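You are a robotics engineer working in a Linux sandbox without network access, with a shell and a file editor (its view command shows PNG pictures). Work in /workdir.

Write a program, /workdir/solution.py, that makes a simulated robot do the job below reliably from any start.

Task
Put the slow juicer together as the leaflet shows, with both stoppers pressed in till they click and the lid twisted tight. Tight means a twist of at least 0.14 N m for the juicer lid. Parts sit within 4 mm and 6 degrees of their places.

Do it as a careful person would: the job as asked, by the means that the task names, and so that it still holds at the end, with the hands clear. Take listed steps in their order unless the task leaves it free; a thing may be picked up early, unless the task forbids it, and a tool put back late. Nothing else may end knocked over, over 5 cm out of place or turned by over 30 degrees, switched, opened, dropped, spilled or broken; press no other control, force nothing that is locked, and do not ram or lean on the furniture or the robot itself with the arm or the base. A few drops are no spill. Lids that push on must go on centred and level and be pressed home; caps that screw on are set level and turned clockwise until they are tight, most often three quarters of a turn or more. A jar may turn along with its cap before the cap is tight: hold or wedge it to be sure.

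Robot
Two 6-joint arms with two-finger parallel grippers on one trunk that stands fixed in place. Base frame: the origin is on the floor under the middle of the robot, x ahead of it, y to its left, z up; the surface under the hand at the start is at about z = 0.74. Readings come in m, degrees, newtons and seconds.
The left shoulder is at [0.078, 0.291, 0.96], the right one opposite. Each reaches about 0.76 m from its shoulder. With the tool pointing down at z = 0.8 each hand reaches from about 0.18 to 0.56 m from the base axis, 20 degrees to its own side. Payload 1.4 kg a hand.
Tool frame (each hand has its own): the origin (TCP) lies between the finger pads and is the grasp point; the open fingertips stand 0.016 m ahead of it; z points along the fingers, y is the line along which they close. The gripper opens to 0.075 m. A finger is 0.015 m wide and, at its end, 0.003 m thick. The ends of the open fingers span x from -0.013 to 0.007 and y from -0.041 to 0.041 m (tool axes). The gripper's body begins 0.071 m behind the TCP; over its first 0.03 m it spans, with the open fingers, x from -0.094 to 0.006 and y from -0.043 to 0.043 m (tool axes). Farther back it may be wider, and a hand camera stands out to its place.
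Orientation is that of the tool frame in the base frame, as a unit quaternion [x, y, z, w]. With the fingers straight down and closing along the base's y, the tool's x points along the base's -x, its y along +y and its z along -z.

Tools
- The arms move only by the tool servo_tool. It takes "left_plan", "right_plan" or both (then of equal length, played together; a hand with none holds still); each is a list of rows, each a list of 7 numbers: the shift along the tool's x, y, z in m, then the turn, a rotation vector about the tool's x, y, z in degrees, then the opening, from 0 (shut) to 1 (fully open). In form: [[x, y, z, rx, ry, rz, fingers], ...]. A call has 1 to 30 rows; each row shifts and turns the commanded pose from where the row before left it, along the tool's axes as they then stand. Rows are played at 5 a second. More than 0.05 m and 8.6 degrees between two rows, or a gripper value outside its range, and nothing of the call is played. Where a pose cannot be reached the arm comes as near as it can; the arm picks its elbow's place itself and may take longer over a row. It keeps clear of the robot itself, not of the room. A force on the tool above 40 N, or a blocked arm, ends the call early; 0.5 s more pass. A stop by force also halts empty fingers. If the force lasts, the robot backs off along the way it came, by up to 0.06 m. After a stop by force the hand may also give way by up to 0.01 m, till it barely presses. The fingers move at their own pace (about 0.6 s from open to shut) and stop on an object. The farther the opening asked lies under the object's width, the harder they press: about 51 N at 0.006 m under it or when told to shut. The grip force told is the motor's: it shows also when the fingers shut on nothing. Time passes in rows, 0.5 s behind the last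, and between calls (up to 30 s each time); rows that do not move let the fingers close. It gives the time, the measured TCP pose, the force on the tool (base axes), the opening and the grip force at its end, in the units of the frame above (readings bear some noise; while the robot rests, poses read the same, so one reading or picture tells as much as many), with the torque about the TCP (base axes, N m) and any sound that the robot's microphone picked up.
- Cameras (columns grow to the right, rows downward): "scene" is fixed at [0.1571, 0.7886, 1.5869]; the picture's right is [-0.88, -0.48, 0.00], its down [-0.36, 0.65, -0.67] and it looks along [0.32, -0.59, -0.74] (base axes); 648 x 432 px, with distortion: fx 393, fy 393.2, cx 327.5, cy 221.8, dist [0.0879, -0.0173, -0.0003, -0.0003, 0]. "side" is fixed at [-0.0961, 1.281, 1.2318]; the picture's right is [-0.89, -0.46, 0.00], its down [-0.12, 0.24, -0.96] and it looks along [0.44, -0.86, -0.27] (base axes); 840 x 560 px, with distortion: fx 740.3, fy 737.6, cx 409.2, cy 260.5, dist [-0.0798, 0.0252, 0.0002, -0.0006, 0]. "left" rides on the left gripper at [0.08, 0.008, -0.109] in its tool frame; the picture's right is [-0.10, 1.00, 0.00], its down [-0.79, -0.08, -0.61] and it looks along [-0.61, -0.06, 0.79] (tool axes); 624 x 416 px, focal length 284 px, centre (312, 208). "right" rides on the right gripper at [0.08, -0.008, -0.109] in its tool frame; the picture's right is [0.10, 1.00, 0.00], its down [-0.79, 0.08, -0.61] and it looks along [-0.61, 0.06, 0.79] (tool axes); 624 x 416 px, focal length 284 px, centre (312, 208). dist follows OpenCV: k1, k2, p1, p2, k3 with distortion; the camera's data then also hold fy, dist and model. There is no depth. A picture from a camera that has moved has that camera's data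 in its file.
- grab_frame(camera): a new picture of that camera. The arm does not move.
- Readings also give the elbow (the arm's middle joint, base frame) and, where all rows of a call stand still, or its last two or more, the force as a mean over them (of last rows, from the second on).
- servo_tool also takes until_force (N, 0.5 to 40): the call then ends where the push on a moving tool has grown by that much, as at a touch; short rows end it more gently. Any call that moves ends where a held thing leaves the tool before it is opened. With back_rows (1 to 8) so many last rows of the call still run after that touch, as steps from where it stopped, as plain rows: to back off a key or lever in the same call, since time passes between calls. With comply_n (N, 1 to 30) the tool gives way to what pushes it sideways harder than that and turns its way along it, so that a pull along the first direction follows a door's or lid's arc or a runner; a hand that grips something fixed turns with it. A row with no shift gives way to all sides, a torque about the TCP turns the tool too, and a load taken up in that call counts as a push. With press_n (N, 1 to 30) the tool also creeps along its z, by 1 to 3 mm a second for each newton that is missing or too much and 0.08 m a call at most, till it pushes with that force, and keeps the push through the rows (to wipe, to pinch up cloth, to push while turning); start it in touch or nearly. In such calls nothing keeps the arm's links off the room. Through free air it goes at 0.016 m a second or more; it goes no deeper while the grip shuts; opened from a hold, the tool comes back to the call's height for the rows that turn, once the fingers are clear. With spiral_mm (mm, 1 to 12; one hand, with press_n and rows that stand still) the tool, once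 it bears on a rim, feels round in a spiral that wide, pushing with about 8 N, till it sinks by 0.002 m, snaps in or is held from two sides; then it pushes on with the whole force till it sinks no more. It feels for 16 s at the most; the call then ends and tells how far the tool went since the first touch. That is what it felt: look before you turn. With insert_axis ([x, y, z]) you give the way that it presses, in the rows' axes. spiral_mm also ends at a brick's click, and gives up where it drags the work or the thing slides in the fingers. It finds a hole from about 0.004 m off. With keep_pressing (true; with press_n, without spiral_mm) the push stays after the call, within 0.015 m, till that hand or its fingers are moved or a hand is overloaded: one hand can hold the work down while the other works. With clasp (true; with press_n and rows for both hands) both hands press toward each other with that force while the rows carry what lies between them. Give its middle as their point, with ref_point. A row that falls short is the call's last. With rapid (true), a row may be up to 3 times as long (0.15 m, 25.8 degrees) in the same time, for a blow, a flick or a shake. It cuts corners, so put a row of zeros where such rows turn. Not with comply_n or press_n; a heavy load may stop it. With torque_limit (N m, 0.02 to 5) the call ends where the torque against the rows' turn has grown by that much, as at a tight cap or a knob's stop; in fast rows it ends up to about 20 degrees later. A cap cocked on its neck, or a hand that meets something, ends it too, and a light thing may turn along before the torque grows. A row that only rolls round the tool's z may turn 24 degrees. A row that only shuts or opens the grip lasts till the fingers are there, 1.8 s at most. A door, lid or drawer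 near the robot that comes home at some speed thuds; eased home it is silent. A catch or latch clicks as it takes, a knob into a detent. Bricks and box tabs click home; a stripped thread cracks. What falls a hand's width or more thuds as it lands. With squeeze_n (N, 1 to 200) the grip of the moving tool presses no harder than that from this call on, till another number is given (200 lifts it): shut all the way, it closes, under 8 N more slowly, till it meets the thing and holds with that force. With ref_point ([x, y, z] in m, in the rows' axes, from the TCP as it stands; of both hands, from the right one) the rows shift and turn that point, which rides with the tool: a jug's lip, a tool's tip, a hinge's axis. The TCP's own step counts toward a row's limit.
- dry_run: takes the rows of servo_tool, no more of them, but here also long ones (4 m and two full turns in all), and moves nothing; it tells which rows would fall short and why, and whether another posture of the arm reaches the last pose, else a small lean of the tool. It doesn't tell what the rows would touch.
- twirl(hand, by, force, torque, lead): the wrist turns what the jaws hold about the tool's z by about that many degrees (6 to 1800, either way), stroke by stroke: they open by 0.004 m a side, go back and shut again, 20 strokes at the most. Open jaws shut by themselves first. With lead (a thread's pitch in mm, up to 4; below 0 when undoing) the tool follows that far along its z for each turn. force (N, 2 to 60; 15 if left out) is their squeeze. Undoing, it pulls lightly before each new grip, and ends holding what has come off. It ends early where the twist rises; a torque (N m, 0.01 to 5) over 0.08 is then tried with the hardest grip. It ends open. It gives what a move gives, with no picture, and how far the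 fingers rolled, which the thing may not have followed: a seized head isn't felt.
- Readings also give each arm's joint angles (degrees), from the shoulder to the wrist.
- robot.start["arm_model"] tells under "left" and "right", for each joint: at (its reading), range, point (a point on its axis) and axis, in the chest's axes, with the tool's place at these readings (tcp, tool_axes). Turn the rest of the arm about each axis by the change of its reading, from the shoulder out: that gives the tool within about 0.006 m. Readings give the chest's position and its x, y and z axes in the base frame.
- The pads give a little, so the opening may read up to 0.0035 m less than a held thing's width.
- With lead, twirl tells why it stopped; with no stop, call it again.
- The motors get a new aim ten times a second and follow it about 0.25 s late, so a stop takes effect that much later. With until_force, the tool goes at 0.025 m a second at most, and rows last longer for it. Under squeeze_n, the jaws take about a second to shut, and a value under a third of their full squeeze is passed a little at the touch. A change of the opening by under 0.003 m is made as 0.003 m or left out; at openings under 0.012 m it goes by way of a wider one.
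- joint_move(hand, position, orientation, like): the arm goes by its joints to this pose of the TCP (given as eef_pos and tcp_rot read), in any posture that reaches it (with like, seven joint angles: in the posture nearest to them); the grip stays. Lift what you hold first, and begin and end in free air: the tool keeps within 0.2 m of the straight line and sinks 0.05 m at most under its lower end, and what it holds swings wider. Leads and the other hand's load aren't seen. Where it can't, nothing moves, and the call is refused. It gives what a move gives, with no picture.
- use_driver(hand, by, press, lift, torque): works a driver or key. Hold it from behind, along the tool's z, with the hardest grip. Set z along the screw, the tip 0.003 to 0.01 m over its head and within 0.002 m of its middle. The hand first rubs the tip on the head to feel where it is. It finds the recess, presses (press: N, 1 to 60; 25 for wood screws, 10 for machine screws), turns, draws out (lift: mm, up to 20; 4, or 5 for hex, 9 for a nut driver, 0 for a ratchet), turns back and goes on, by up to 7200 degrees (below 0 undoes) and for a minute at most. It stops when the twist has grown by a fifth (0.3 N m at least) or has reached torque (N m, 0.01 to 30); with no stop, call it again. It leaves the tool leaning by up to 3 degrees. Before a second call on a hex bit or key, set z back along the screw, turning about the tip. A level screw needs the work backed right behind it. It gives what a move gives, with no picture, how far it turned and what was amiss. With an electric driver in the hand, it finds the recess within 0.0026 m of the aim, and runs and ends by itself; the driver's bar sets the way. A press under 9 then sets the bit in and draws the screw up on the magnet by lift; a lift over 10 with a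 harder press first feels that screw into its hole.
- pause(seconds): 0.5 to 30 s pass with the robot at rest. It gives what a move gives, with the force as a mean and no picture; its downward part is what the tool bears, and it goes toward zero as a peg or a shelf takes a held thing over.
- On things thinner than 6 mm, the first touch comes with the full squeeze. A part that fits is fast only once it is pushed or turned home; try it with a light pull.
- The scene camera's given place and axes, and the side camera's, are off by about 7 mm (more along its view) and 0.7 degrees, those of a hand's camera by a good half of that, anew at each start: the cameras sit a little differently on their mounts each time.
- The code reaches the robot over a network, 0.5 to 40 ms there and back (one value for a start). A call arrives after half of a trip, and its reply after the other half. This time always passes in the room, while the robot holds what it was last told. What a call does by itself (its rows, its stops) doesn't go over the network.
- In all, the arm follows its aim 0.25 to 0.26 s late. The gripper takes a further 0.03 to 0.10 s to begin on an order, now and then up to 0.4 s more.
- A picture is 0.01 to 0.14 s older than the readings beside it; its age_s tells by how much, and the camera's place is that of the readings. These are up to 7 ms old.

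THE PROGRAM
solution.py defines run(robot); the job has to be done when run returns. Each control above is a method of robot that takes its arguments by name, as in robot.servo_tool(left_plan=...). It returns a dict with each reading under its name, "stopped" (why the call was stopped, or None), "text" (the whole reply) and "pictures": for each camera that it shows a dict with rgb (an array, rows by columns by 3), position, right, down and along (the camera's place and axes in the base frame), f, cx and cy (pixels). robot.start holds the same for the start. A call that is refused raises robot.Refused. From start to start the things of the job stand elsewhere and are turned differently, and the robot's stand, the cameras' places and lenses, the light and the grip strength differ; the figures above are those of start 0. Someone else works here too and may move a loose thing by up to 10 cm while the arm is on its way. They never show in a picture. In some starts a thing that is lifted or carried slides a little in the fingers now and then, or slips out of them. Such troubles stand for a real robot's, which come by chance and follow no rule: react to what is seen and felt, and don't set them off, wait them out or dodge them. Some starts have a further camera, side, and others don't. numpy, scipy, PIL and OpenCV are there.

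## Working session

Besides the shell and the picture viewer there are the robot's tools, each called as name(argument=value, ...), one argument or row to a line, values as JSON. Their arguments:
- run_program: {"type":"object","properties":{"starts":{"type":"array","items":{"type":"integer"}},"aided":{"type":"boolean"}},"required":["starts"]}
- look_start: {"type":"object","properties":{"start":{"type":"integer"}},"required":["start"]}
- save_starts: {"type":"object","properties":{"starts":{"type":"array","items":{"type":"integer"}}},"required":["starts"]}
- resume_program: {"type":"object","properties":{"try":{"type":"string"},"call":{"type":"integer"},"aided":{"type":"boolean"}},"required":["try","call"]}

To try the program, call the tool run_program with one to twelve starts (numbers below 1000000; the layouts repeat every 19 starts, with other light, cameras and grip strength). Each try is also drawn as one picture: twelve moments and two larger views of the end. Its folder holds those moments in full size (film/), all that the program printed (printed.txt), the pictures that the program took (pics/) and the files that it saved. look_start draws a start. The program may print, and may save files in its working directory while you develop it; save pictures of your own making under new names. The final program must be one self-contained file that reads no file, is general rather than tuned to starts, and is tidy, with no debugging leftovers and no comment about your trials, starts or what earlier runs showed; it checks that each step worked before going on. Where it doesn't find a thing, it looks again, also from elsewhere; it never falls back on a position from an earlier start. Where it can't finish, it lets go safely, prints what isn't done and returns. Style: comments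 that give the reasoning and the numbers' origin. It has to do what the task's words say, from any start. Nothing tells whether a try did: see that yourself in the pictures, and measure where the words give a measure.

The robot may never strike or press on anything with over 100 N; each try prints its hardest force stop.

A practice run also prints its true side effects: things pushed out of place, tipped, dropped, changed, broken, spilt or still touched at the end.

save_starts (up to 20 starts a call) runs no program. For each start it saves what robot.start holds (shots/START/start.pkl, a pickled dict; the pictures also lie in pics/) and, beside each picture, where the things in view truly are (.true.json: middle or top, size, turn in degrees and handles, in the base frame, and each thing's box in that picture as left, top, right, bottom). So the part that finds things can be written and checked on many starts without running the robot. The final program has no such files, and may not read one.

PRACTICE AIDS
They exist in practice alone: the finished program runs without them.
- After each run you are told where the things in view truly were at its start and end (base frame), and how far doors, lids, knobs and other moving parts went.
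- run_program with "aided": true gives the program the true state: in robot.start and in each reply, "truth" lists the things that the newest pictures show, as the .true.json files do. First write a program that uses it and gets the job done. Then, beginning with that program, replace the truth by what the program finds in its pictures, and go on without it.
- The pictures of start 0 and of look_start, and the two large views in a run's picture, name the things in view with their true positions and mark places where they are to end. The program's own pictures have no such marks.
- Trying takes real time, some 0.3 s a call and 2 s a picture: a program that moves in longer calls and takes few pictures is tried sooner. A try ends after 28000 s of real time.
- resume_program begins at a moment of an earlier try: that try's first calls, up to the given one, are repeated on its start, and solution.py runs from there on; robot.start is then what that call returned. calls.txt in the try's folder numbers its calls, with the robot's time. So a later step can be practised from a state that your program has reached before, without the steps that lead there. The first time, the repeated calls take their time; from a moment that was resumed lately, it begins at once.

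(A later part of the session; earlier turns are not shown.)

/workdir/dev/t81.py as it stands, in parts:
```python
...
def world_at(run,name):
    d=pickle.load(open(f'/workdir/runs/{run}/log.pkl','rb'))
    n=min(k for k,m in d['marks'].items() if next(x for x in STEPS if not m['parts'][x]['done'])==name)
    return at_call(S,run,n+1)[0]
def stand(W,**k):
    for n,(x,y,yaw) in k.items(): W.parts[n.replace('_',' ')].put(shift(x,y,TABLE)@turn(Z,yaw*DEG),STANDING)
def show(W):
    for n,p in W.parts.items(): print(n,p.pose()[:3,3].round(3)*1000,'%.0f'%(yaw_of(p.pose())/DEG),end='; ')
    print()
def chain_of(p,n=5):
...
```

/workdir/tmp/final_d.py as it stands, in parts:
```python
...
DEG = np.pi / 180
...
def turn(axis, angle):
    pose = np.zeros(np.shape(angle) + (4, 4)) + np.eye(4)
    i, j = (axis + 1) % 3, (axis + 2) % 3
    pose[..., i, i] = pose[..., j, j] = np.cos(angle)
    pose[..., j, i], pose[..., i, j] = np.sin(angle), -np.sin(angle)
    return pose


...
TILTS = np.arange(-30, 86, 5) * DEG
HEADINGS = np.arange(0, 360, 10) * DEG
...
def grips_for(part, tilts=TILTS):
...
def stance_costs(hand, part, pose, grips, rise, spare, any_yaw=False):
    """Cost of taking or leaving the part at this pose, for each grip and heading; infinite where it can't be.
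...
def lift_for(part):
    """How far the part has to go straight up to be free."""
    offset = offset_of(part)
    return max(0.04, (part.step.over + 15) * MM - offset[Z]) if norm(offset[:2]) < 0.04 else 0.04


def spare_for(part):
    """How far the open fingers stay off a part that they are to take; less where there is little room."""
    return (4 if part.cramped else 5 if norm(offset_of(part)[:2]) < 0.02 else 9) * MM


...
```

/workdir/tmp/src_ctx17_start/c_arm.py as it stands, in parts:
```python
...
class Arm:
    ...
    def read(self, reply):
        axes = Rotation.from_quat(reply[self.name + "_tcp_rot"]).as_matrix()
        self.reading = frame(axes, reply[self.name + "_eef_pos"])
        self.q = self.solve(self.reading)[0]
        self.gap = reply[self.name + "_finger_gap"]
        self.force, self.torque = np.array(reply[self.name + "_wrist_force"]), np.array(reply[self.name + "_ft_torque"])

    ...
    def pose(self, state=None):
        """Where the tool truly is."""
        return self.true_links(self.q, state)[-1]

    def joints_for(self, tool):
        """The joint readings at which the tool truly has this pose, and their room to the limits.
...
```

```bash
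cd /workdir && cat src/b_shapes.py
```

```text
# ---------------------------------------------------------------------------
# Shapes. They serve to predict edges in a picture and to keep clear of things.
# ---------------------------------------------------------------------------

# Brightness and two colour differences, so that a coloured edge stands out from a shadow's.
OPPONENT = np.array([[1 / 3, 1 / 3, 1 / 3], [0.7, -0.7, 0], [0.35, 0.35, -0.7]])
# The paints as the cameras show them (red, green, blue) where the table reads 0.5.
GREY, BLACK, RED, ORANGE, GREEN, WHITE, BROWN, MESH, STEEL, CLEAR = range(10)
PAINT = np.array([(.5, .5, .5), (.2, .2, .2), (.58, .14, .14), (.85, .5, .14), (.22, .55, .24),
                  (.82, .82, .79), (.42, .25, .14), (.42, .43, .45), (.4, .4, .4), (.5, .53, .52)]) @ OPPONENT.T


class Shape:
    """Turned surfaces and boxes, given in mm from the middle of the thing's foot."""
    CELL = 0.5 * MM
    FAR = 0.1  # distances are worked out up to this far

    def __init__(self, lean=0, yaws=(0,), margin=0):
        self.cones, self.boxes, self.notches, self.fields = [], [], [], {}
        self.radius = self.height = 0.0
        self.stance = turn(X, -lean * DEG)  # how it stands on the table
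        self.yaws = np.array(yaws) * DEG  # the turns at which it looks different
        self.margin = margin * MM  # how much farther the arms, but for their cameras, keep off it

    def lathe(self, paint, *profile, x=0, sharp=True):
        """Turns a line of (radius, height) points about an upright axis. Only sharp ones give edges."""
        points = np.array(profile) * MM
        self.cones += [(x * MM, *a, *b, paint, sharp) for a, b in zip(points, points[1:])]
        self.radius = max(self.radius, abs(x) * MM + points[:, 0].max())
        self.height = max(self.height, points[:, 1].max())
        return self

    def box(self, paint, *spans):
        corners = np.sort(np.transpose(spans), 0) * MM
        self.boxes.append((corners, paint))
        self.radius = max(self.radius, norm(abs(corners[:, :2]).max(0)))
        self.height = max(self.height, corners[1, 2])
        return self

    def notch(self, *spans):
        self.notches.append(np.sort(np.transpose(spans), 0) * MM)
        return self

    def in_notch(self, points):
        inside = np.zeros(len(points), bool)
        for low, high in self.notches:
            inside |= np.all((points > low) & (points < high), -1)
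        return inside

    def ball(self):
        return np.array([0, 0, self.height / 2]), np.hypot(self.radius, self.height / 2)

    @cached_property
    def skin(self):
        """Points about a centimetre apart on all turned surfaces and box edges."""
        points = [self.outline(np.array([1.0, 0, 0]), 0.01)[0]]
        for x, r0, z0, r1, z1, _, sharp in self.cones:
            for r, z in np.linspace((r0, z0), (r1, z1), int(abs(z1 - z0) / 0.015) + 2)[1:-1 if sharp else None]:
                angle = np.arange(0, 2 * np.pi, 0.012 / max(r, MM))
                points.append(np.c_[x + r * np.cos(angle), r * np.sin(angle), np.full(len(angle), z)])
        return np.vstack(points)

    @cached_property
    def corners(self):
        bounds = np.array([self.skin.min(0) - self.margin, self.skin.max(0) + self.margin])
        return np.array([bounds[pick, range(3)] for pick in np.ndindex(2, 2, 2)])

    @cached_property
    def level(self):
        """Its pose on the table with its axis level. From there it tips onto one of its sides."""
        skin = apply(turn(X, -np.pi / 2), self.skin)
        return shift(0, -skin[:, Y].mean(), -skin[:, Z].min()) @ turn(X, -np.pi / 2)

    @cached_property
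    def falls(self):
        """Its other ways to lie on the table: on each side of its outline that has its middle over it."""
        profile = np.array([cone[1:5] for cone in self.cones if cone[0] == 0]).reshape(-1, 2)
        hull, middle, poses = footprint(np.r_[profile, profile * [-1, 1]])[:, 0], self.skin.mean(0), []
        for a, b in zip(hull, np.roll(hull, -1, 0)):
            along = unit(b - a)
            if a[0] > 0 and b[1] > 0 and -3 * MM < (middle[1:] - a) @ along < norm(b - a) + 3 * MM:
                pose = turn(X, -np.arctan2(along[1], along[0]))
                pose = shift(0, -apply(pose, middle)[Y], -apply(pose, (0, *a))[Z]) @ pose
                poses += [pose @ turn(Z, roll) for roll in (self.yaws[::2] if along[1] else [0])]
        return [pose for pose in poses if apply(pose, self.skin)[:, Z].min() > -2 * MM]

    def cast(self, eye, rays):
        """Depth, paint, upward share of the normal and face number of each ray's first opaque hit."""
        hits = np.tile([np.inf, GREY, 0, -1], (len(rays), 1))

        def take(depth, valid, paint, upward, face):
            i = np.flatnonzero(valid & (depth > 0) & (depth < hits[:, 0]))
            if self.notches:
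                i = i[~self.in_notch(eye + rays[i] * depth[i, None])]
            for column, value in enumerate((depth, paint, upward, face)):
                hits[i, column] = value[i] if np.ndim(value) else value

        dx, dy, dz = rays.T
        with np.errstate(all="ignore"):
            for face, (x, r0, z0, r1, z1, paint, _) in enumerate(self.cones):
                ex, ey = eye[0] - x, eye[1]
                if paint == CLEAR:
                    continue
                if z0 == z1:
                    t = (z0 - eye[2]) / dz
                    r = np.hypot(ex + t * dx, ey + t * dy)
                    take(t, (r - r0) * (r - r1) <= 0, paint, np.sign(eye[2] - z0), face)
                    continue
                slope = (r1 - r0) / (z1 - z0)
                r_eye, dr = r0 + slope * (eye[2] - z0), slope * dz
                a, b = dx * dx + dy * dy - dr * dr, ex * dx + ey * dy - r_eye * dr
                root = np.sqrt(b * b - a * (ex * ex + ey * ey - r_eye * r_eye))
                for sign in (-1, 1):
                    t = (sign * root - b) / a
                    z = eye[2] + t * dz
                    take(t, (z - z0) * (z - z1) <= 0, paint, sign * slope / np.hypot(1, slope), face)
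            for k, (corners, paint) in enumerate(self.boxes):
                t = (corners[:, None] - eye) / rays
                enter, axis = t.min(0).max(1), t.min(0).argmax(1)
                take(enter, enter < t.max(0).min(1), paint, -np.sign(dz) * (axis == Z), 100 + 3 * k + axis)
        return hits

    def outline(self, eye, spacing):
        """Points, tangents and paints along all rims, box edges and the sides as seen from the eye."""
        pieces, rims = [], {}

        def line(a, b, paint):
            n = int(np.ceil(norm(b - a) / spacing))
            points = a + np.outer((np.arange(n) + 0.5) / n, b - a)
            pieces.append(np.c_[points, np.tile([*unit(b - a), paint], (n, 1))])

        for x, r0, z0, r1, z1, paint, sharp in self.cones:
            if not sharp:
                continue
            rims.setdefault((x, r0, z0), paint)
            rims.setdefault((x, r1, z1), paint)
            if z0 != z1:
                cosine = (r0 + (r1 - r0) / (z1 - z0) * (eye[2] - z0)) / np.hypot(eye[0] - x, eye[1])
                for sign in (-1, 1) if abs(cosine) < 0.95 else ():
                    angle = np.arctan2(eye[1], eye[0] - x) + sign * np.arccos(cosine)
                    out = np.array([np.cos(angle), np.sin(angle), 0])
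                    line([x, 0, z0] + r0 * out, [x, 0, z1] + r1 * out, paint)
        for (x, r, z), paint in rims.items():
            angle = np.linspace(0, 2 * np.pi, int(np.ceil(2 * np.pi * r / spacing)), endpoint=False)
            c, s, one = np.cos(angle), np.sin(angle), np.ones_like(angle)
            pieces.append(np.c_[x + r * c, r * s, z * one, -s, c, 0 * one, paint * one])
        for corners, paint in self.boxes:
            for pick in np.ndindex(2, 2, 2):
                for axis in np.flatnonzero(np.array(pick) == 0):
                    start = corners[pick, range(3)]
                    line(start, np.where(np.arange(3) == axis, corners[1], start), paint)
        table = np.vstack(pieces)
        table = table[~self.in_notch(table[:, :3])]
        return table[:, :3], table[:, 3:6], table[:, 6].astype(int)

    def distance(self, points):
        """How far the points are from the surface; turned surfaces are looked up by radius and height."""
        if self.cones and not self.fields:
            size = ((np.array([self.height + 2 * self.FAR, self.radius + self.FAR])) / self.CELL).astype(int)
            for axis in {cone[0] for cone in self.cones}:
                drawing = np.ones(size, np.uint8)
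                for _, *ends, _, _ in (cone for cone in self.cones if cone[0] == axis):
                    cells = np.round((np.reshape(ends, (2, 2)) + [0, self.FAR]) / self.CELL).astype(int)
                    cv2.line(drawing, *map(tuple, cells.tolist()), 0)
                drawing = cv2.morphologyEx(drawing, cv2.MORPH_OPEN, np.ones((9, 9)))  # fills the walls
                self.fields[axis] = cv2.distanceTransform(drawing, cv2.DIST_L2, 5) * self.CELL
        nearest = np.full(len(points), self.FAR + self.margin)
        for axis, field in self.fields.items():
            row = np.clip((points[:, 2] + self.FAR) / self.CELL + 0.5, 0, field.shape[0] - 1)
            column = np.minimum(np.hypot(points[:, 0] - axis, points[:, 1]) / self.CELL + 0.5, field.shape[1] - 1)
            nearest = np.minimum(nearest, field[row.astype(int), column.astype(int)])
        for (low, high), _ in self.boxes:
            nearest = np.minimum(nearest, norm(points - np.clip(points, low, high), axis=1))
        return nearest


def make_shapes():
    """The parts' sizes, from fitting these very shapes to close pictures of them from all sides."""
    def cup(paint):
        return (Shape().lathe(paint, (25.1, 0), (28.5, 85), (25.45, 85))
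                .lathe(paint, (25.45, 85), (22.5, 3), (0, 3), sharp=False))

    # On base and bowl, -x is the pulp side with the wide spout and +x the juice side.
    base = (Shape(yaws=range(0, 180, 10)).box(BLACK, (-134, 134), (-68.8, 68.8), (0, 9.9))
            .lathe(RED, (59.7, 9.9), (59.7, 116.2))
            .lathe(BLACK, (59.7, 116.2), (59.7, 131.9), (55.5, 131.9), (55.5, 125), (6.9, 125))
            .lathe(STEEL, (6.9, 125), (6.9, 135.2), (5.2, 135.2), (5.2, 157), (0, 157)))
    bowl = (Shape(yaws=range(0, 180, 10)).lathe(CLEAR, (54, 0), (54, 58), (51.2, 58))
            .lathe(CLEAR, (51.2, 58), (51.2, 3), (9, 3), sharp=False))
    cage = (Shape(yaws=range(0, 180, 20)).lathe(WHITE, (49.3, 53), (49.3, 66), (45.3, 66), (45.3, 53), (49.3, 53))
            .lathe(WHITE, (49.4, 0), (49.4, 7.8), (44.3, 7.8), (44.3, 0), (49.4, 0)))
    for side, spout in ((-1, 16.7), (1, 11.6)):
        base.lathe(BLACK, (31.4, 9.9), (31.4, 15.9), (27.4, 15.9), (27.4, 9.9), x=98.6 * side)
        base.notch((40 * side, 70 * side), (-spout - 2.5, spout + 2.5), (125.3, 140))
        bowl.box(BLACK, (53 * side, 99.4 * side), (-spout, spout), (0, 18.9))
        bowl.lathe(BLACK, (11.9, 18.9), (11.9, 27.3), (8.1, 27.3), (8.1, 18.9), x=79.9 * side)
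        cage.box(WHITE, (45.2 * side, 48.3 * side), (-3.9, 3.9), (7.8, 53))
        cage.box(ORANGE, (-3.9, 3.9), (45.2 * side, 48.3 * side), (7.8, 53))
    return {
        "base": base, "bowl": bowl, "cage": cage, "pulp cup": cup(BLACK), "juice cup": cup(CLEAR),
        "sieve": (Shape().lathe(MESH, (18.3, 0), (20.6, 13.8))
                  .lathe(GREEN, (20.6, 13.8), (29, 13.8), (29, 25), (25.2, 25), (20.5, 13.9))
                  .lathe(MESH, (20.5, 13.9), (17.3, 1), (0, 1), sharp=False)),
        "seal": Shape().lathe(ORANGE, (13.9, 0), (13.9, 7.6), (7.7, 7.6), (7.7, 0)),
        "screen": (Shape().lathe(BLACK, (29.4, 0), (29.4, 5)).lathe(MESH, (29.4, 5), (42.9, 63.9))
                   .lathe(BLACK, (42.9, 63.9), (43, 78), (39.3, 78))
                   .lathe(BLACK, (39.3, 78), (39.3, 63.9), (27.4, 5), (16, 5), sharp=False)),
        "auger": (Shape().lathe(BROWN, (20.8, 0), (20.8, 5))
                  .lathe(BROWN, (20.8, 5), (29, 45), (27, 54), (8.8, 68), sharp=False)
                  .lathe(BROWN, (8.8, 68), (8.8, 86), (7, 88), (0, 88))),
        "stopper": Shape().lathe(ORANGE, (7, 0), (7, 6.3), (11.5, 6.3), (11.5, 18.3), (10.45, 20), (0, 20)),
        "lid": (Shape().lathe(BLACK, (58, 0), (58, 12.7), (54.1, 12.7), (54.1, 0))
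                .lathe(CLEAR, (50.7, 12.7), (50.7, 39.7), (21.2, 57.8), (21.2, 105), (18, 105))),
        "hopper": (Shape().lathe(RED, (25, 0), (25, 15.4), (42.3, 33.3), (42.3, 44), (38.6, 44))
                   .lathe(RED, (38.6, 44), (38.6, 35), (19, 15.4), (19, 0), sharp=False)),
        "pusher": Shape().lathe(BLACK, (16.6, 0), (16.6, 52), (21.9, 52), (21.9, 55.5), (11.8, 55.5),
                                (11.8, 91.2), (8.9, 96), (0, 96)),
        # The leaflet leans back and faces the robot. Its black panel tells it from the walls.
        "leaflet": (Shape(lean=30, yaws=range(-130, -49, 5)).box(WHITE, (-210, 210), (0, 4), (4, 306))
                    .box(BLACK, (87, 195), (-0.5, 0), (23, 80)).box(RED, (123, 159), (-1, 0), (34, 70))
                    .box(BLACK, (-5, 42), (-0.5, 0), (24, 62)).box(RED, (-176, -146), (-0.5, 0), (48, 70))),
        # The robot's own slab and mast, measured in the room cameras' pictures, from table height.
        # The arm's own guard halts it about 2 cm before them.
        "stand": (Shape(margin=20).box(BLACK, (-85, 155), (-435, 435), (58, 130))
                  .box(BLACK, (-85, -15), (-35, 35), (130, 900))),
    }


SHAPES = make_shapes()


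# A way to hold a part, in mm: the width between the pads, the height of the fingertips' lowest point, the radius of
# the wall that is pinched (0: across the whole part) and how far the pads go past the part's middle.
Hold = namedtuple("Hold", "width lowest wall past", defaults=(0, 0))
# Of several holds the first is the surest; the later ones are for the end of the reach or for tight places.
CUP_HOLDS = [Hold(56.5, 63), Hold(3, 70, wall=26.8), Hold(56.5, 70, past=-4), Hold(3, 76.5, wall=26.8),
             Hold(56.5, 77, past=-3)]
SIEVE_HOLDS = [Hold(57.6, 15), Hold(57.6, 15.5, past=-4)]
BOWL_HOLDS = [Hold(3, 39, wall=52.6), Hold(3, 44, wall=52.6, past=-4), Hold(3, 48, wall=52.6, past=-4)]
SEAL_HOLDS = [Hold(24.5, 1, past=1), Hold(24.5, 2.5, past=2)]
RING_HOLDS = [Hold(4, 11.5, wall=29.4)]  # the low rings on the base's tray
STOPPER_HOLDS = [Hold(23.4, 9.5), Hold(23.4, 10.5, past=4)]  # 3 mm over the collar, which would take the push

# One step of the leaflet, in mm. The part ends on a support, at (x, z) in that one's axes. On its way down it has
# to be over everything at "over" and centred at "entry" above that seat; at "rest" it stops unless it is pushed or
# turned. Its turn on the seat counts up to "period" degrees. The squeeze is in N.
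Step = namedtuple("Step", "support x z over entry rest period squeeze holds")
STEPS = {
    "pulp cup": Step("base", -98.6, 12, 4, 4, 0, 10, 20, CUP_HOLDS),
    "juice cup": Step("base", 98.6, 12, 4, 4, 0, 10, 20, CUP_HOLDS),
    "sieve": Step("juice cup", 0, 71.2, 14, 2, 0, 10, 20, SIEVE_HOLDS),
    "bowl": Step("base", 0, 125, 32, 32, 0, 360, 40, BOWL_HOLDS),
    "seal": Step("base", 0, 129, 55, 29, 23, 10, 3, SEAL_HOLDS),  # more squeeze would press it oval
    "cage": Step("bowl", 0, 4, 55, 55, 0, 180, 30, [Hold(4, 56.5, wall=47.3)]),
    "screen": Step("bowl", 0, 4, 66, 29, 0, 10, 30, [Hold(3.7, 69.5, wall=41.1)]),  # the fingers open over the cage
    "auger": Step("base", 0, 137, 70, 21, 15, 10, 40, [Hold(17.6, 71)]),
    "pulp stopper": Step("bowl", -79.9, 21.3, 6.3, 6.3, 2, 10, 40, STOPPER_HOLDS),
    "juice stopper": Step("bowl", 79.9, 21.3, 6.3, 6.3, 2, 10, 40, STOPPER_HOLDS),
    "lid": Step("bowl", 0, 50, 50, 20, 4, 10, 30, [Hold(42.4, 78)]),
    "hopper": Step("lid", 0, 90, 15, 15, 0, 10, 30, [Hold(3.7, 34.5, wall=40.4)]),
    "pusher": Step("hopper", 0, -34, 78, 49, 0, 10, 30, [Hold(23.6, 76)]),
}
# A part that has fallen over may also be taken by its body or its foot.
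FALLEN_HOLDS = {"auger": [Hold(55, 32)], "pusher": [Hold(33.2, 25)], "hopper": [Hold(50, 1)],
                "screen": [Hold(60, 1)], "cage": [Hold(5, -5, wall=46.9)], "lid": [Hold(3.9, -5, wall=56)],
                **dict.fromkeys(("pulp cup", "juice cup"), [Hold(54, 40), Hold(52, 16)])}
TWISTED = ("auger", "lid")
# Half way home and leaning by less than so many degrees, these can't simply be lifted off again.
STICKING = {"seal": 20, "lid": 6}
```

```bash
cd /workdir && cat > dev/t100.py <<'EOF'
exec(open('/workdir/dev/t81.py').read().split("if __name__")[0])
W=world_at('068_start203','seal');show(W)
stand(W,base=(0.546,0.007,-75),seal=(0.693,-0.05,0));show(W)
p=W.parts['seal']
print(chain_of(p))
for f in range(0,6):
    p.failures=f; p.cramped=f>1
    grips=grips_for(p)
    for hand in W.arms:
        c=stance_costs(hand,p,p.pose(),grips,lift_for(p),spare_for(p))
        tools = p.pose() @ turn(Z, HEADINGS) @ np.array([grip.tool for grip in grips])[:, None]
        reach=hand.joints_for(tools)[1]>0
        print(f,hand.name,np.isfinite(c).sum(),reach.sum())
        if f==0:
            for g in range(len(TILTS)):
                if reach[g].any(): print('   ',round(TILTS[g]/DEG),(HEADINGS[reach[g]]/DEG).round())
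EOF
python3 dev/t100.py; cat src/c_arm.py
```

```text
base [537.  23. 741.] -78; leaflet [ 760. -161.  740.] -95; pulp cup [517. 117. 752.] -18; juice cup [558. -75. 752.] 92; sieve [558. -73. 823.] 32; bowl [539.  22. 865.] -78; seal [ 681. -129.  740.] -0; cage [481. 239. 740.] 114; screen [405. 399. 740.] -0; auger [ 350. -280.  740.] -0; pulp stopper [356.  24. 740.] -0; juice stopper [ 333. -117.  740.] -0; lid [ 524. -256.  740.] -0; hopper [ 627. -430.  740.] -0; pusher [ 383. -414.  740.] -0; 
base [546.   7. 740.] -75; leaflet [ 760. -161.  740.] -95; pulp cup [521. 100. 752.] -15; juice cup [572. -89. 752.] 95; sieve [572. -87. 822.] 35; bowl [547.   6. 864.] -75; seal [693. -50. 740.] 0; cage [481. 239. 740.] 114; screen [405. 399. 740.] -0; auger [ 350. -280.  740.] -0; pulp stopper [356.  24. 740.] -0; juice stopper [ 333. -117.  740.] -0; lid [ 524. -256.  740.] -0; hopper [ 627. -430.  740.] -0; pusher [ 383. -414.  740.] -0; 
lean 0 XXX(9s)
0 left 0 60
    60 [330.]
    65 [320. 330. 340. 350.]
    70 [310. 320. 330. 340. 350.]
    75 [  0. 310. 320. 330. 340. 350.]
    80 [  0. 300. 310. 320. 330. 340. 350.]
    85 [  0. 300. 310. 320. 330. 340. 350.]
0 right 0 137
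    45 [20.]
    50 [ 0. 10. 20. 30. 40.]
    55 [  0.  10.  20.  30.  40.  50. 350.]
    60 [  0.  10.  20.  30.  40.  50.  60. 350.]
    65 [  0.  10.  20.  30.  40.  50.  60. 340. 350.]
    70 [  0.  10.  20.  30.  40.  50.  60. 340. 350.]
    75 [  0.  10.  20.  30.  40.  50.  60.  70. 340. 350.]
    80 [  0.  10.  20.  30.  40.  50.  60.  70. 340. 350.]
    85 [  0.  10.  20.  30.  40.  50.  60.  70. 340. 350.]
1 left 0 67
1 right 0 151
2 left 0 54
2 right 0 138
3 left 0 56
3 right 0 132
4 left 0 58
4 right 0 140
5 left 0 63
5 right 0 148

# ---------------------------------------------------------------------------
# The arms: geometry, and the errors that lie between their readings and the truth.
# ---------------------------------------------------------------------------

# Lengths and joint ranges are those of robot.start["arm_model"], the ranges less about 3 degrees.
UPPER_ARM, FOREARM, FOREARM_SET, WRIST = 0.264, 0.245, 0.06, 0.074
TOOL = shift(0.0437, 0, 0.1664)
JOINT_LOW = np.array([-145, -85, 15, -86, 5, -115]) * DEG
JOINT_HIGH = np.array([170, 115, 172, 86, 175, 115]) * DEG
STIFFNESS = np.array([400, 400, 350, 18, 20, 15])  # N m per radian, from leaning on the table
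FULL_GAP = 0.075
NO_GAP = 0.6 * MM  # shut on nothing, the fingers read 0; on the thinnest wall, as the pads give, 1.3 mm or more

# A finger in slices, in mm and tool axes, as measured in the hand's own picture:
# z, lowest x, highest x, and its thickness at those two.
FINGER = np.array([(16.5, -6, 5.5, 2.4, 2.4), (1.5, -19, 6, 3, 5.2), (-11, -31, 6, 3, 7.4), (-38, -57, 6, 4, 19),
                   (-46, -68, 7, 6, 22.5), (-56, -94, 7.7, 22.7, 22.7), (-66, -94, 7.7, 22.7, 22.7)]) * MM
# What touches things is its convex hull, as the torques show when its flank is pressed on.
FINGER_HULL = np.array([FINGER[0], np.array([-46, -82, 7.4, 20, 22.5]) * MM, *FINGER[-2:]])
# Its outline in the picture (x, distance from the pad's face, z), for finding the camera's mount.
FINGER_OUTLINE = np.array([(-55.8, 3, -37.5), (-24.4, 0.5, -4.3), (-6.1, 0.1, 16.1), (5, 0.2, 16.7), (6, 2.4, 15.9),
                           (5.8, 5.2, 1.5), (6, 7.4, -11.3), (5.5, 22.1, -45.4), (7.7, 22.7, -54)]) * MM
CARRIAGE = np.array([(x, y, z) for x in (-94, 7) for y in (-52, 52) for z in (-101, -66)]) * MM


def finger_slices(gap, levels=FINGER[:, 0], finger=FINGER):
    """Corners of the fingers' slices: (finger, slice, corner, xyz)."""
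    x0, x1, t0, t1 = (np.interp(-levels, -finger[:, 0], column) for column in finger.T[1:])
    one = np.array([(x0, 0 * t0, levels), (x1, 0 * t1, levels), (x1, t1, levels), (x0, t0, levels)])
    one = one.transpose(2, 0, 1) + [0, gap / 2, 0]
    return np.array([one, one * [1, -1, 1]])


@lru_cache
def hand_balls(gap):
    """The hand as balls (x, y, z, radius) in tool axes. The fingers are points, too close for a wall to pass."""
    edges = finger_slices(gap, np.arange(16.5, -60, -3) * MM, FINGER_HULL)
    balls = [(*corner, 0) for corner in edges.reshape(-1, 3)]
    for finger in finger_slices(gap, np.array([16.5, 9, 1.5, -7, -16, -26, -37, -50, -65]) * MM, FINGER_HULL):
        for corners in finger:
            spacing = 0.006 + 0.14 * (FINGER[0, 0] - corners[0, 2])
            for a, b in zip(corners, np.roll(corners, -1, 0)):
                n = int(np.ceil(norm(b - a) / spacing))
                balls += [(*(a + (b - a) * i / n), 0) for i in range(1, n)]
    balls += [(x, y, -0.083, 0.018) for x in (-0.08, -0.056, -0.032, -0.008) for y in np.linspace(-0.036, 0.036, 4)]
    balls += [(-0.0437, 0, z, 0.031) for z in (-0.11, -0.135, -0.16, -0.18)]  # the gripper's motor
    balls += [(x, 0, -0.128, 0.009) for x in np.arange(-0.005, 0.075, 0.012)]  # the camera's boom
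    return np.array(balls + [(0.089, 0, -0.121, 0.021)])  # the camera


# Balls on the links: link number, place in that link's axes, radius.
LINK_BALLS = np.array([(0, 0, 0, -0.06, 0.045), (1, 0, 0, 0, 0.05), (2, 0, 0, 0, 0.05), (3, 0, 0, 0, 0.04)]
                      + [(1, 0, 0, z, 0.038) for z in (0.055, 0.105, 0.16, 0.21)]
                      + [(2, -FOREARM_SET, 0, z, 0.036) for z in (0.03, 0.075, 0.12, 0.16, 0.2)]
                      + [(3, -0.047, 0, WRIST, 0.037), (3, -0.03, 0, 0.03, 0.03)])


class Arm:
    """One arm. Its share of the world's state vector holds the errors of its readings."""
    # Joint offsets, pose of the foot, sag per N m, camera mount, and what is left at any one posture.
    OFFSET, FOOT, SAG, MOUNT, LOCAL = slice(0, 6), slice(6, 12), slice(12, 18), slice(18, 24), slice(24, 30)
    # Their means and spreads, from comparing readings with pictures of known things.
    MEAN = np.r_[np.zeros(10), -0.7 * DEG, 0, np.array([0, 0.03, 0.07, 0.3, 0.5, 0]) * DEG, np.zeros(12)]
    SPREAD = np.r_[np.array([0.6, 0.7, 0.8, 2.2, 1.5, 3.2]) * DEG, spread(7, 7, 0.5, 0.3),
                   np.array([0.01, 0.04, 0.08, 0.2, 0.3, 0.01]) * DEG, spread(3, 5, 0.3, 0.3),
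                   spread(0.6, 0.6, 0.2, 0.2)]

    def __init__(self, world, name):
        self.world, self.name = world, name
        self.side = 1 if name == "left" else -1
        self.shoulder = np.array([0.06, 0.3 * self.side, 0.96])
        self.state = world.enlarge(self.MEAN, self.SPREAD)
        right = unit(np.array([-0.097 * self.side, 0.995, 0]))
        along = unit(np.array([-0.608, -0.0592 * self.side, 0.7915]))
        self.mount = frame(np.c_[right, np.cross(along, right), along], (0.08, 0.0075 * self.side, -0.109))
        self.read(world.robot.start)
        self.aim, self.opening = self.reading, FULL_GAP
        self.q_seen = self.q
        self.load, self.trim = None, np.zeros(3)

    def read(self, reply):
        axes = Rotation.from_quat(reply[self.name + "_tcp_rot"]).as_matrix()
        self.reading = frame(axes, reply[self.name + "_eef_pos"])
        self.q = self.solve(self.reading)[0]
        self.gap = reply[self.name + "_finger_gap"]
        self.force, self.torque = np.array(reply[self.name + "_wrist_force"]), np.array(reply[self.name + "_ft_torque"])

    def links(self, q):
        """Frames of the six links and the tool, by the arm's drawing."""
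        q, side = np.moveaxis(q, -1, 0), self.side
        frames = [shift(*self.shoulder) @ turn(Z, -side * q[0])]
        for link in (shift(0.02) @ turn(Y, q[1]), shift(z=UPPER_ARM) @ turn(Y, q[2]),
                     shift(-FOREARM_SET, 0, FOREARM) @ turn(Y, q[3]),
                     shift(z=WRIST) @ turn(X, side * (np.pi / 2 - q[4])), turn(Z, -side * q[5]), TOOL):
            frames.append(frames[-1] @ link)
        return frames

    def solve(self, tool):
        """Joint angles for a tool pose, elbow up and bent by 6 degrees at least, and the reach that is to spare."""
        wrist = tool @ inv(TOOL)
        x, y, z = np.moveaxis(wrist[..., :3, 3] - self.shoulder, -1, 0)
        bearing = np.arctan2(y, x)
        axes = turn(Z, -bearing) @ wrist
        pitch = wrap(np.arctan2(axes[..., 0, 2], axes[..., 2, 2]) - 0.75 * np.pi) + 0.75 * np.pi
        out, up = np.hypot(x, y) - 0.02 - WRIST * np.sin(pitch), z - WRIST * np.cos(pitch)
        forearm = np.hypot(FOREARM, FOREARM_SET)
        cosine = (out ** 2 + up ** 2 - UPPER_ARM ** 2 - forearm ** 2) / (2 * UPPER_ARM * forearm)
        bend = np.arccos(np.clip(cosine, -1, np.cos(6 * DEG)))
        lift = np.arctan2(out, up) - np.arctan2(forearm * np.sin(bend), UPPER_ARM + forearm * np.cos(bend))
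        elbow = bend + np.arctan2(FOREARM_SET, FOREARM)
        swivel = np.pi / 2 + self.side * np.arcsin(np.clip(axes[..., 1, 2], -1, 1))
        roll = -self.side * np.arctan2(axes[..., 1, 0], axes[..., 1, 1])
        q = np.stack([-self.side * bearing, lift, elbow, pitch - lift - elbow, swivel, roll], -1)
        return q, UPPER_ARM + forearm - np.hypot(out, up)

    def joint_error(self, q, errors):
        """The joints' offsets, and their sag under the links' weight (kg and places fitted to pictures)."""
        frames, torque = self.links(q), np.zeros(np.shape(q))
        for link, mass, place in ((1, 1.4, (0, 0, 0.13)), (2, 0.98, (-0.05, 0, 0.12)),
                                  (3, 0.47, (0, 0, 0.06)), (5, 1.0, (0.01, 0, 0.07))):
            for joint in range(1, min(link, 4) + 1):
                axis = frames[joint][..., :3, Y] if joint < 4 else -self.side * frames[joint][..., :3, X]
                lever = apply(frames[link], place) - frames[joint][..., :3, 3]
                torque[..., joint] += 9.81 * mass * np.cross(lever, axis)[..., Z]
        return errors[..., self.OFFSET] + errors[..., self.SAG] * torque

    def foot(self, errors):
        return shift(*self.shoulder) @ nudge(errors[..., self.FOOT]) @ shift(*-self.shoulder)

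    def true_links(self, q, state=None):
        errors = (self.world.state if state is None else state)[..., self.state]
        frames = self.foot(errors) @ np.array(self.links(q + self.joint_error(q, errors)))
        frames[-1] = frames[-1] @ nudge(errors[..., self.LOCAL])
        return frames

    def pose(self, state=None):
        """Where the tool truly is."""
        return self.true_links(self.q, state)[-1]

    def joints_for(self, tool):
        """The joint readings at which the tool truly has this pose, and their room to the limits.

        Each 1.5 mm of spare reach after the first count like a degree of room."""
        errors = self.world.state[self.state]
        q, spare = self.solve(inv(self.foot(errors)) @ tool @ inv(nudge(errors[self.LOCAL])))
        q = q - self.joint_error(q, errors)
        return q, np.minimum(np.minimum(q - JOINT_LOW, JOINT_HIGH - q).min(-1), (spare / (1.5 * MM) - 1) * DEG)

    def link_balls(self, frames):
        places = [apply(frames[int(ball[0])], ball[1:4]) for ball in LINK_BALLS]
        return np.stack(places, -2), LINK_BALLS[:, 4]

    def balls(self, q):
        """The whole arm, coarsely, at these joint readings."""
        frames, hand = self.true_links(q), hand_balls(round(self.gap, 3))
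        hand = np.vstack([hand[hand[:, 3] > 0], [(-0.03, 0, -0.04, 0.055), (0, 0, 0, 0.012 + self.gap / 2)]])
        places, radii = self.link_balls(frames)
        return np.vstack([places, apply(frames[-1], hand[:, :3])]), np.r_[radii, hand[:, 3]]
```

```bash
cd /workdir && cat src/f_hand.py | sed -n 1,140p; grep -n "def things" -A22 src/e_world.py
```

```text
# ---------------------------------------------------------------------------
# Moving an arm without touching anything.
# ---------------------------------------------------------------------------

def rows_for(a, b, pace, turn_pace):
    """How many rows long the way between two poses is, at these paces."""
    step = step_between(a, b)
    return np.maximum(norm(step[..., :3], axis=-1) / pace, norm(step[..., 3:], axis=-1) / turn_pace)


def eased(length):
    """Shares of a way that is so many full rows long; it starts and ends gently, or the soft joints swing."""
    count = int(length) + 3
    speed = np.minimum(np.minimum(np.arange(count), np.arange(count)[::-1]) + 0.7, 2.5)
    return np.cumsum(speed) / speed.sum()


def raised(pose, height):
    return shift(z=height) @ pose


def backed_off(tool, distance):
    """The empty hand comes and goes halfway between upright and along its fingers."""
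    away = unit([0, 0, 1] - tool[..., :3, Z]) * distance
    return shift(*np.moveaxis(away, -1, 0)) @ tool


def well_within(q):
    """On the way the joints trail their aim by some degrees, and an aim beyond a joint's end halts the move."""
    return np.clip(q, JOINT_LOW + 5 * DEG, JOINT_HIGH - 5 * DEG)


PARKED = (0.22, 0.5, 1.02, 30, 15)  # out of the other arm's way and of the room cameras' sight lines


class Hand(Arm):
    TRAVEL_ROOM = 15 * MM  # kept on the way: the tool sags by a centimetre while it moves

    @property
    def other(self):
        return next(arm for arm in self.world.arms if arm is not self)

    def clearance(self, q, gap, skip=(), load=None, extra=(), later=False):
        """For each row of joint readings, the least distance to anything, up to 3 cm.

        The load is a shape with its pose in tool axes; extra are more shapes with their poses.
        Later, the other arm will be parked."""
        frames, hand = self.true_links(q), hand_balls(round(gap, 3))
        if load:
            rim = apply(load[1], load[0].skin)
            hand = np.vstack([hand, np.c_[rim, np.zeros(len(rim))]])
        links, link_radii = self.link_balls(frames)
        outer = LINK_BALLS[:, 0] >= 2
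        places = np.concatenate([apply(frames[-1], hand[:, :3]), links[:, outer]], 1)
        radii = np.r_[hand[:, 3], link_radii[outer] + 0.015]  # the motors' edges stand out of the links' balls
        guarded = np.r_[hand[:, X] < 0.01, link_radii[outer] > 0]
        # The fingertips have to go down to the table for flat parts, so they get 3 mm of credit there.
        # While a part's place is unknown, all that is lower than the tallest loose part counts as taken.
        floor = TABLE + 0.11 * any(not self.world.parts[name].known for name in STEPS)
        least = np.minimum((places[..., Z] - radii - floor + 3 * MM * (radii == 0)).min(1), 0.03)
        low, high = (places - radii[:, None]).min(1) - 0.03, (places + radii[:, None]).max(1) + 0.03
        for shape, pose in self.world.things(self.load, *skip) + list(extra):
            corners = apply(pose, shape.corners)
            start, end = corners.min(0), corners.max(0)
            near = np.flatnonzero(np.all((low < end) & (high > start), 1))
            reach = radii[:, None] + 0.03
            i, j = np.nonzero(np.all((places[near] + reach > start) & (places[near] - reach < end), 2))
            gaps = shape.distance(apply(inv(pose), places[near[i], j])) - radii[j] - shape.margin * guarded[j]
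            np.minimum.at(least, near[i], gaps)
        # The other arm and this arm's own first links, against the larger balls and a tenth of the small ones.
        coarse = (radii > 0) | (np.arange(len(radii)) % 10 == 0)
        there, sizes = self.other.balls(self.other.posture(*PARKED) if later else self.other.q)
        gaps = cdist(places[:, coarse].reshape(-1, 3), there) - sizes - 0.02
        least = np.minimum(least, (gaps.min(1).reshape(len(q), -1) - radii[coarse]).min(1))
        coarse[len(hand):] = False
        coarse &= np.r_[abs(hand[:, X] + TOOL[0, 3]) > 0.04, np.zeros(outer.sum(), bool)]
        inner = LINK_BALLS[:, 0] <= 2
        gaps = norm(places[:, coarse, None] - links[:, None, inner], axis=3) - link_radii[inner]
        return np.minimum(least, (gaps.min(2) - radii[coarse]).min(1))

    def posture(self, x, y, z, heading, tilt):
        """Joint readings for a pose given in m and degrees for the left hand, or for its mirror image."""
        return self.joints_for(tool_at(x, y * self.side, z, heading * DEG * self.side, tilt * DEG))[0]

    def carried(self):
        return self.load and (self.load.shape, inv(self.pose()) @ self.load.pose())

    def length(self, a, b):
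        """About how far the hand goes between two postures; the factors are the joints' levers in m."""
        return norm((a - b) * [0.55, 0.55, 0.45, 0.25, 0.2, 0.16], axis=-1)

    def route(self, goal):
        """Postures to go through to the goal: the shortest free way among more and more random ones."""
        random, ends, load = np.random.default_rng(0), np.array([self.q, goal]), self.carried()
        gap, tools, nodes = max(self.gap, self.opening), self.true_links(ends)[-1], ends
        room = np.minimum(self.TRAVEL_ROOM, self.clearance(ends, gap, load=load) - 1.5 * MM)

        @lru_cache(None)
        def free(i, j):
            q = np.linspace(nodes[i], nodes[j], int(self.length(nodes[i], nodes[j]) / 0.012) + 5)
            # Near an end that is itself close to something, the room asked for grows gradually.
            needed = np.minimum((room + 0.12 * self.length(q[:, None], ends)).min(1), self.TRAVEL_ROOM)
            return np.all(self.clearance(q, gap, load=load) >= needed)

        # Mostly the way leads up and toward the shoulder. At the end of the reach it may have to go sideways.
        for count, up, across in (0, 0, 0), (40, 0.08, 0.04), (120, 0.05, 0.06), (240, 0.06, 0.07):
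            if count:
                vias = between(*tools, random.choice([0, 0, 0.25, 0.5, 0.75, 1, 1], count))
                offsets = random.normal([0, 0, up], [across, across, 0.7 * up], (count, 3))
                vias[:, :3, 3] += offsets * random.uniform(0.4, 2, (count, 1))
                vias[:, :2, 3] += (self.shoulder[:2] - vias[:, :2, 3]) * random.uniform(0, 3 * up, (count, 1))
                q = well_within(self.joints_for(vias)[0])
                nodes = np.vstack([nodes, q[self.clearance(q, gap, load=load) > self.TRAVEL_ROOM]])
            cost = self.length(nodes[:, None], nodes) + 0.05  # a link that is blocked gets cost 0
            # Links are tried only as a way needs them. In a hard case those at the two ends are all tried first.
            links = [(i, j) for i in (0, 1) for j in range(2, len(nodes)) if count > 40]
            for _ in range(60 + 2 * count):
                for i, j in links:
                    cost[i, j] = cost[j, i] = cost[i, j] * free(i, j)
                total, previous = dijkstra(cost, indices=1, return_predecessors=True)
                if np.isinf(total[0]):
                    break
                way = [0]
                while way[-1] != 1:
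                    way.append(previous[way[-1]])
                links = [sorted(link) for link in zip(way, way[1:])]
                if all(free(*link) for link in links):
                    return nodes[way[1:]]
        raise NoWay(f"the {self.name} hand finds no free way")

    def play(self, aims, **options):
        """Sends the rows that lead through these poses, given as the readings show them."""
        way, robot = [self.aim], self.world.robot
        for aim in aims:
            count = int(rows_for(way[-1], aim, 0.049, 8.5 * DEG)) + 1  # a row may be 0.05 m and 8.6 degrees long
            way += list(between(way[-1], aim, np.arange(1, count + 1) / count))
        for part in np.array_split(way[1:], -(-(len(way) - 1) // 30)):
            steps = step_between(np.array([self.aim, *part[:-1]]), part) / [1, 1, 1, DEG, DEG, DEG]
            rows = [[*step, self.opening / FULL_GAP] for step in steps.tolist()]
87:    def things(self, *without):
88-        return self.fixtures + [(part.shape, part.pose()) for part in self.known_parts() if part not in without]
89-
90-    def depth(self, point, targets, without):
91-        """How far it is from a point, toward each target, to the first thing but this one."""
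92-        scene = [(shape, shift(*-point) @ pose) for shape, pose in self.things(without)]
93-        return cast_scene(scene, unit(targets - point))[:, 0]
94-
95-    def hidden(self, point, eyes, part):
96-        """For each eye, whether other things hide this point of the part. A shaft within it doesn't count."""
97-        depth = self.depth(point, eyes, part)
98-        return (depth > 15 * MM) & (depth < norm(eyes - point, axis=1))
99-
100-    def view(self, camera, picture=None):
101-        view = View(picture or self.robot.grab_frame(camera=camera)["pictures"][camera])
102-        view.name, view.arm = camera, next((arm for arm in self.arms if arm.name == camera), None)
103-        if view.arm:
104-            view.q, view.gap = view.arm.q, view.arm.gap
105-            view.cover_hand(view.arm.mount @ nudge(self.state[view.arm.state[Arm.MOUNT]]), view.gap)
106-        for arm in self.arms:
107-            places, radii = arm.balls(arm.q)
108-            count = len(LINK_BALLS) if arm is view.arm else len(radii)
109-            view.cover_balls(apply(inv(self.camera(view)), places[:count]), radii[:count])
```

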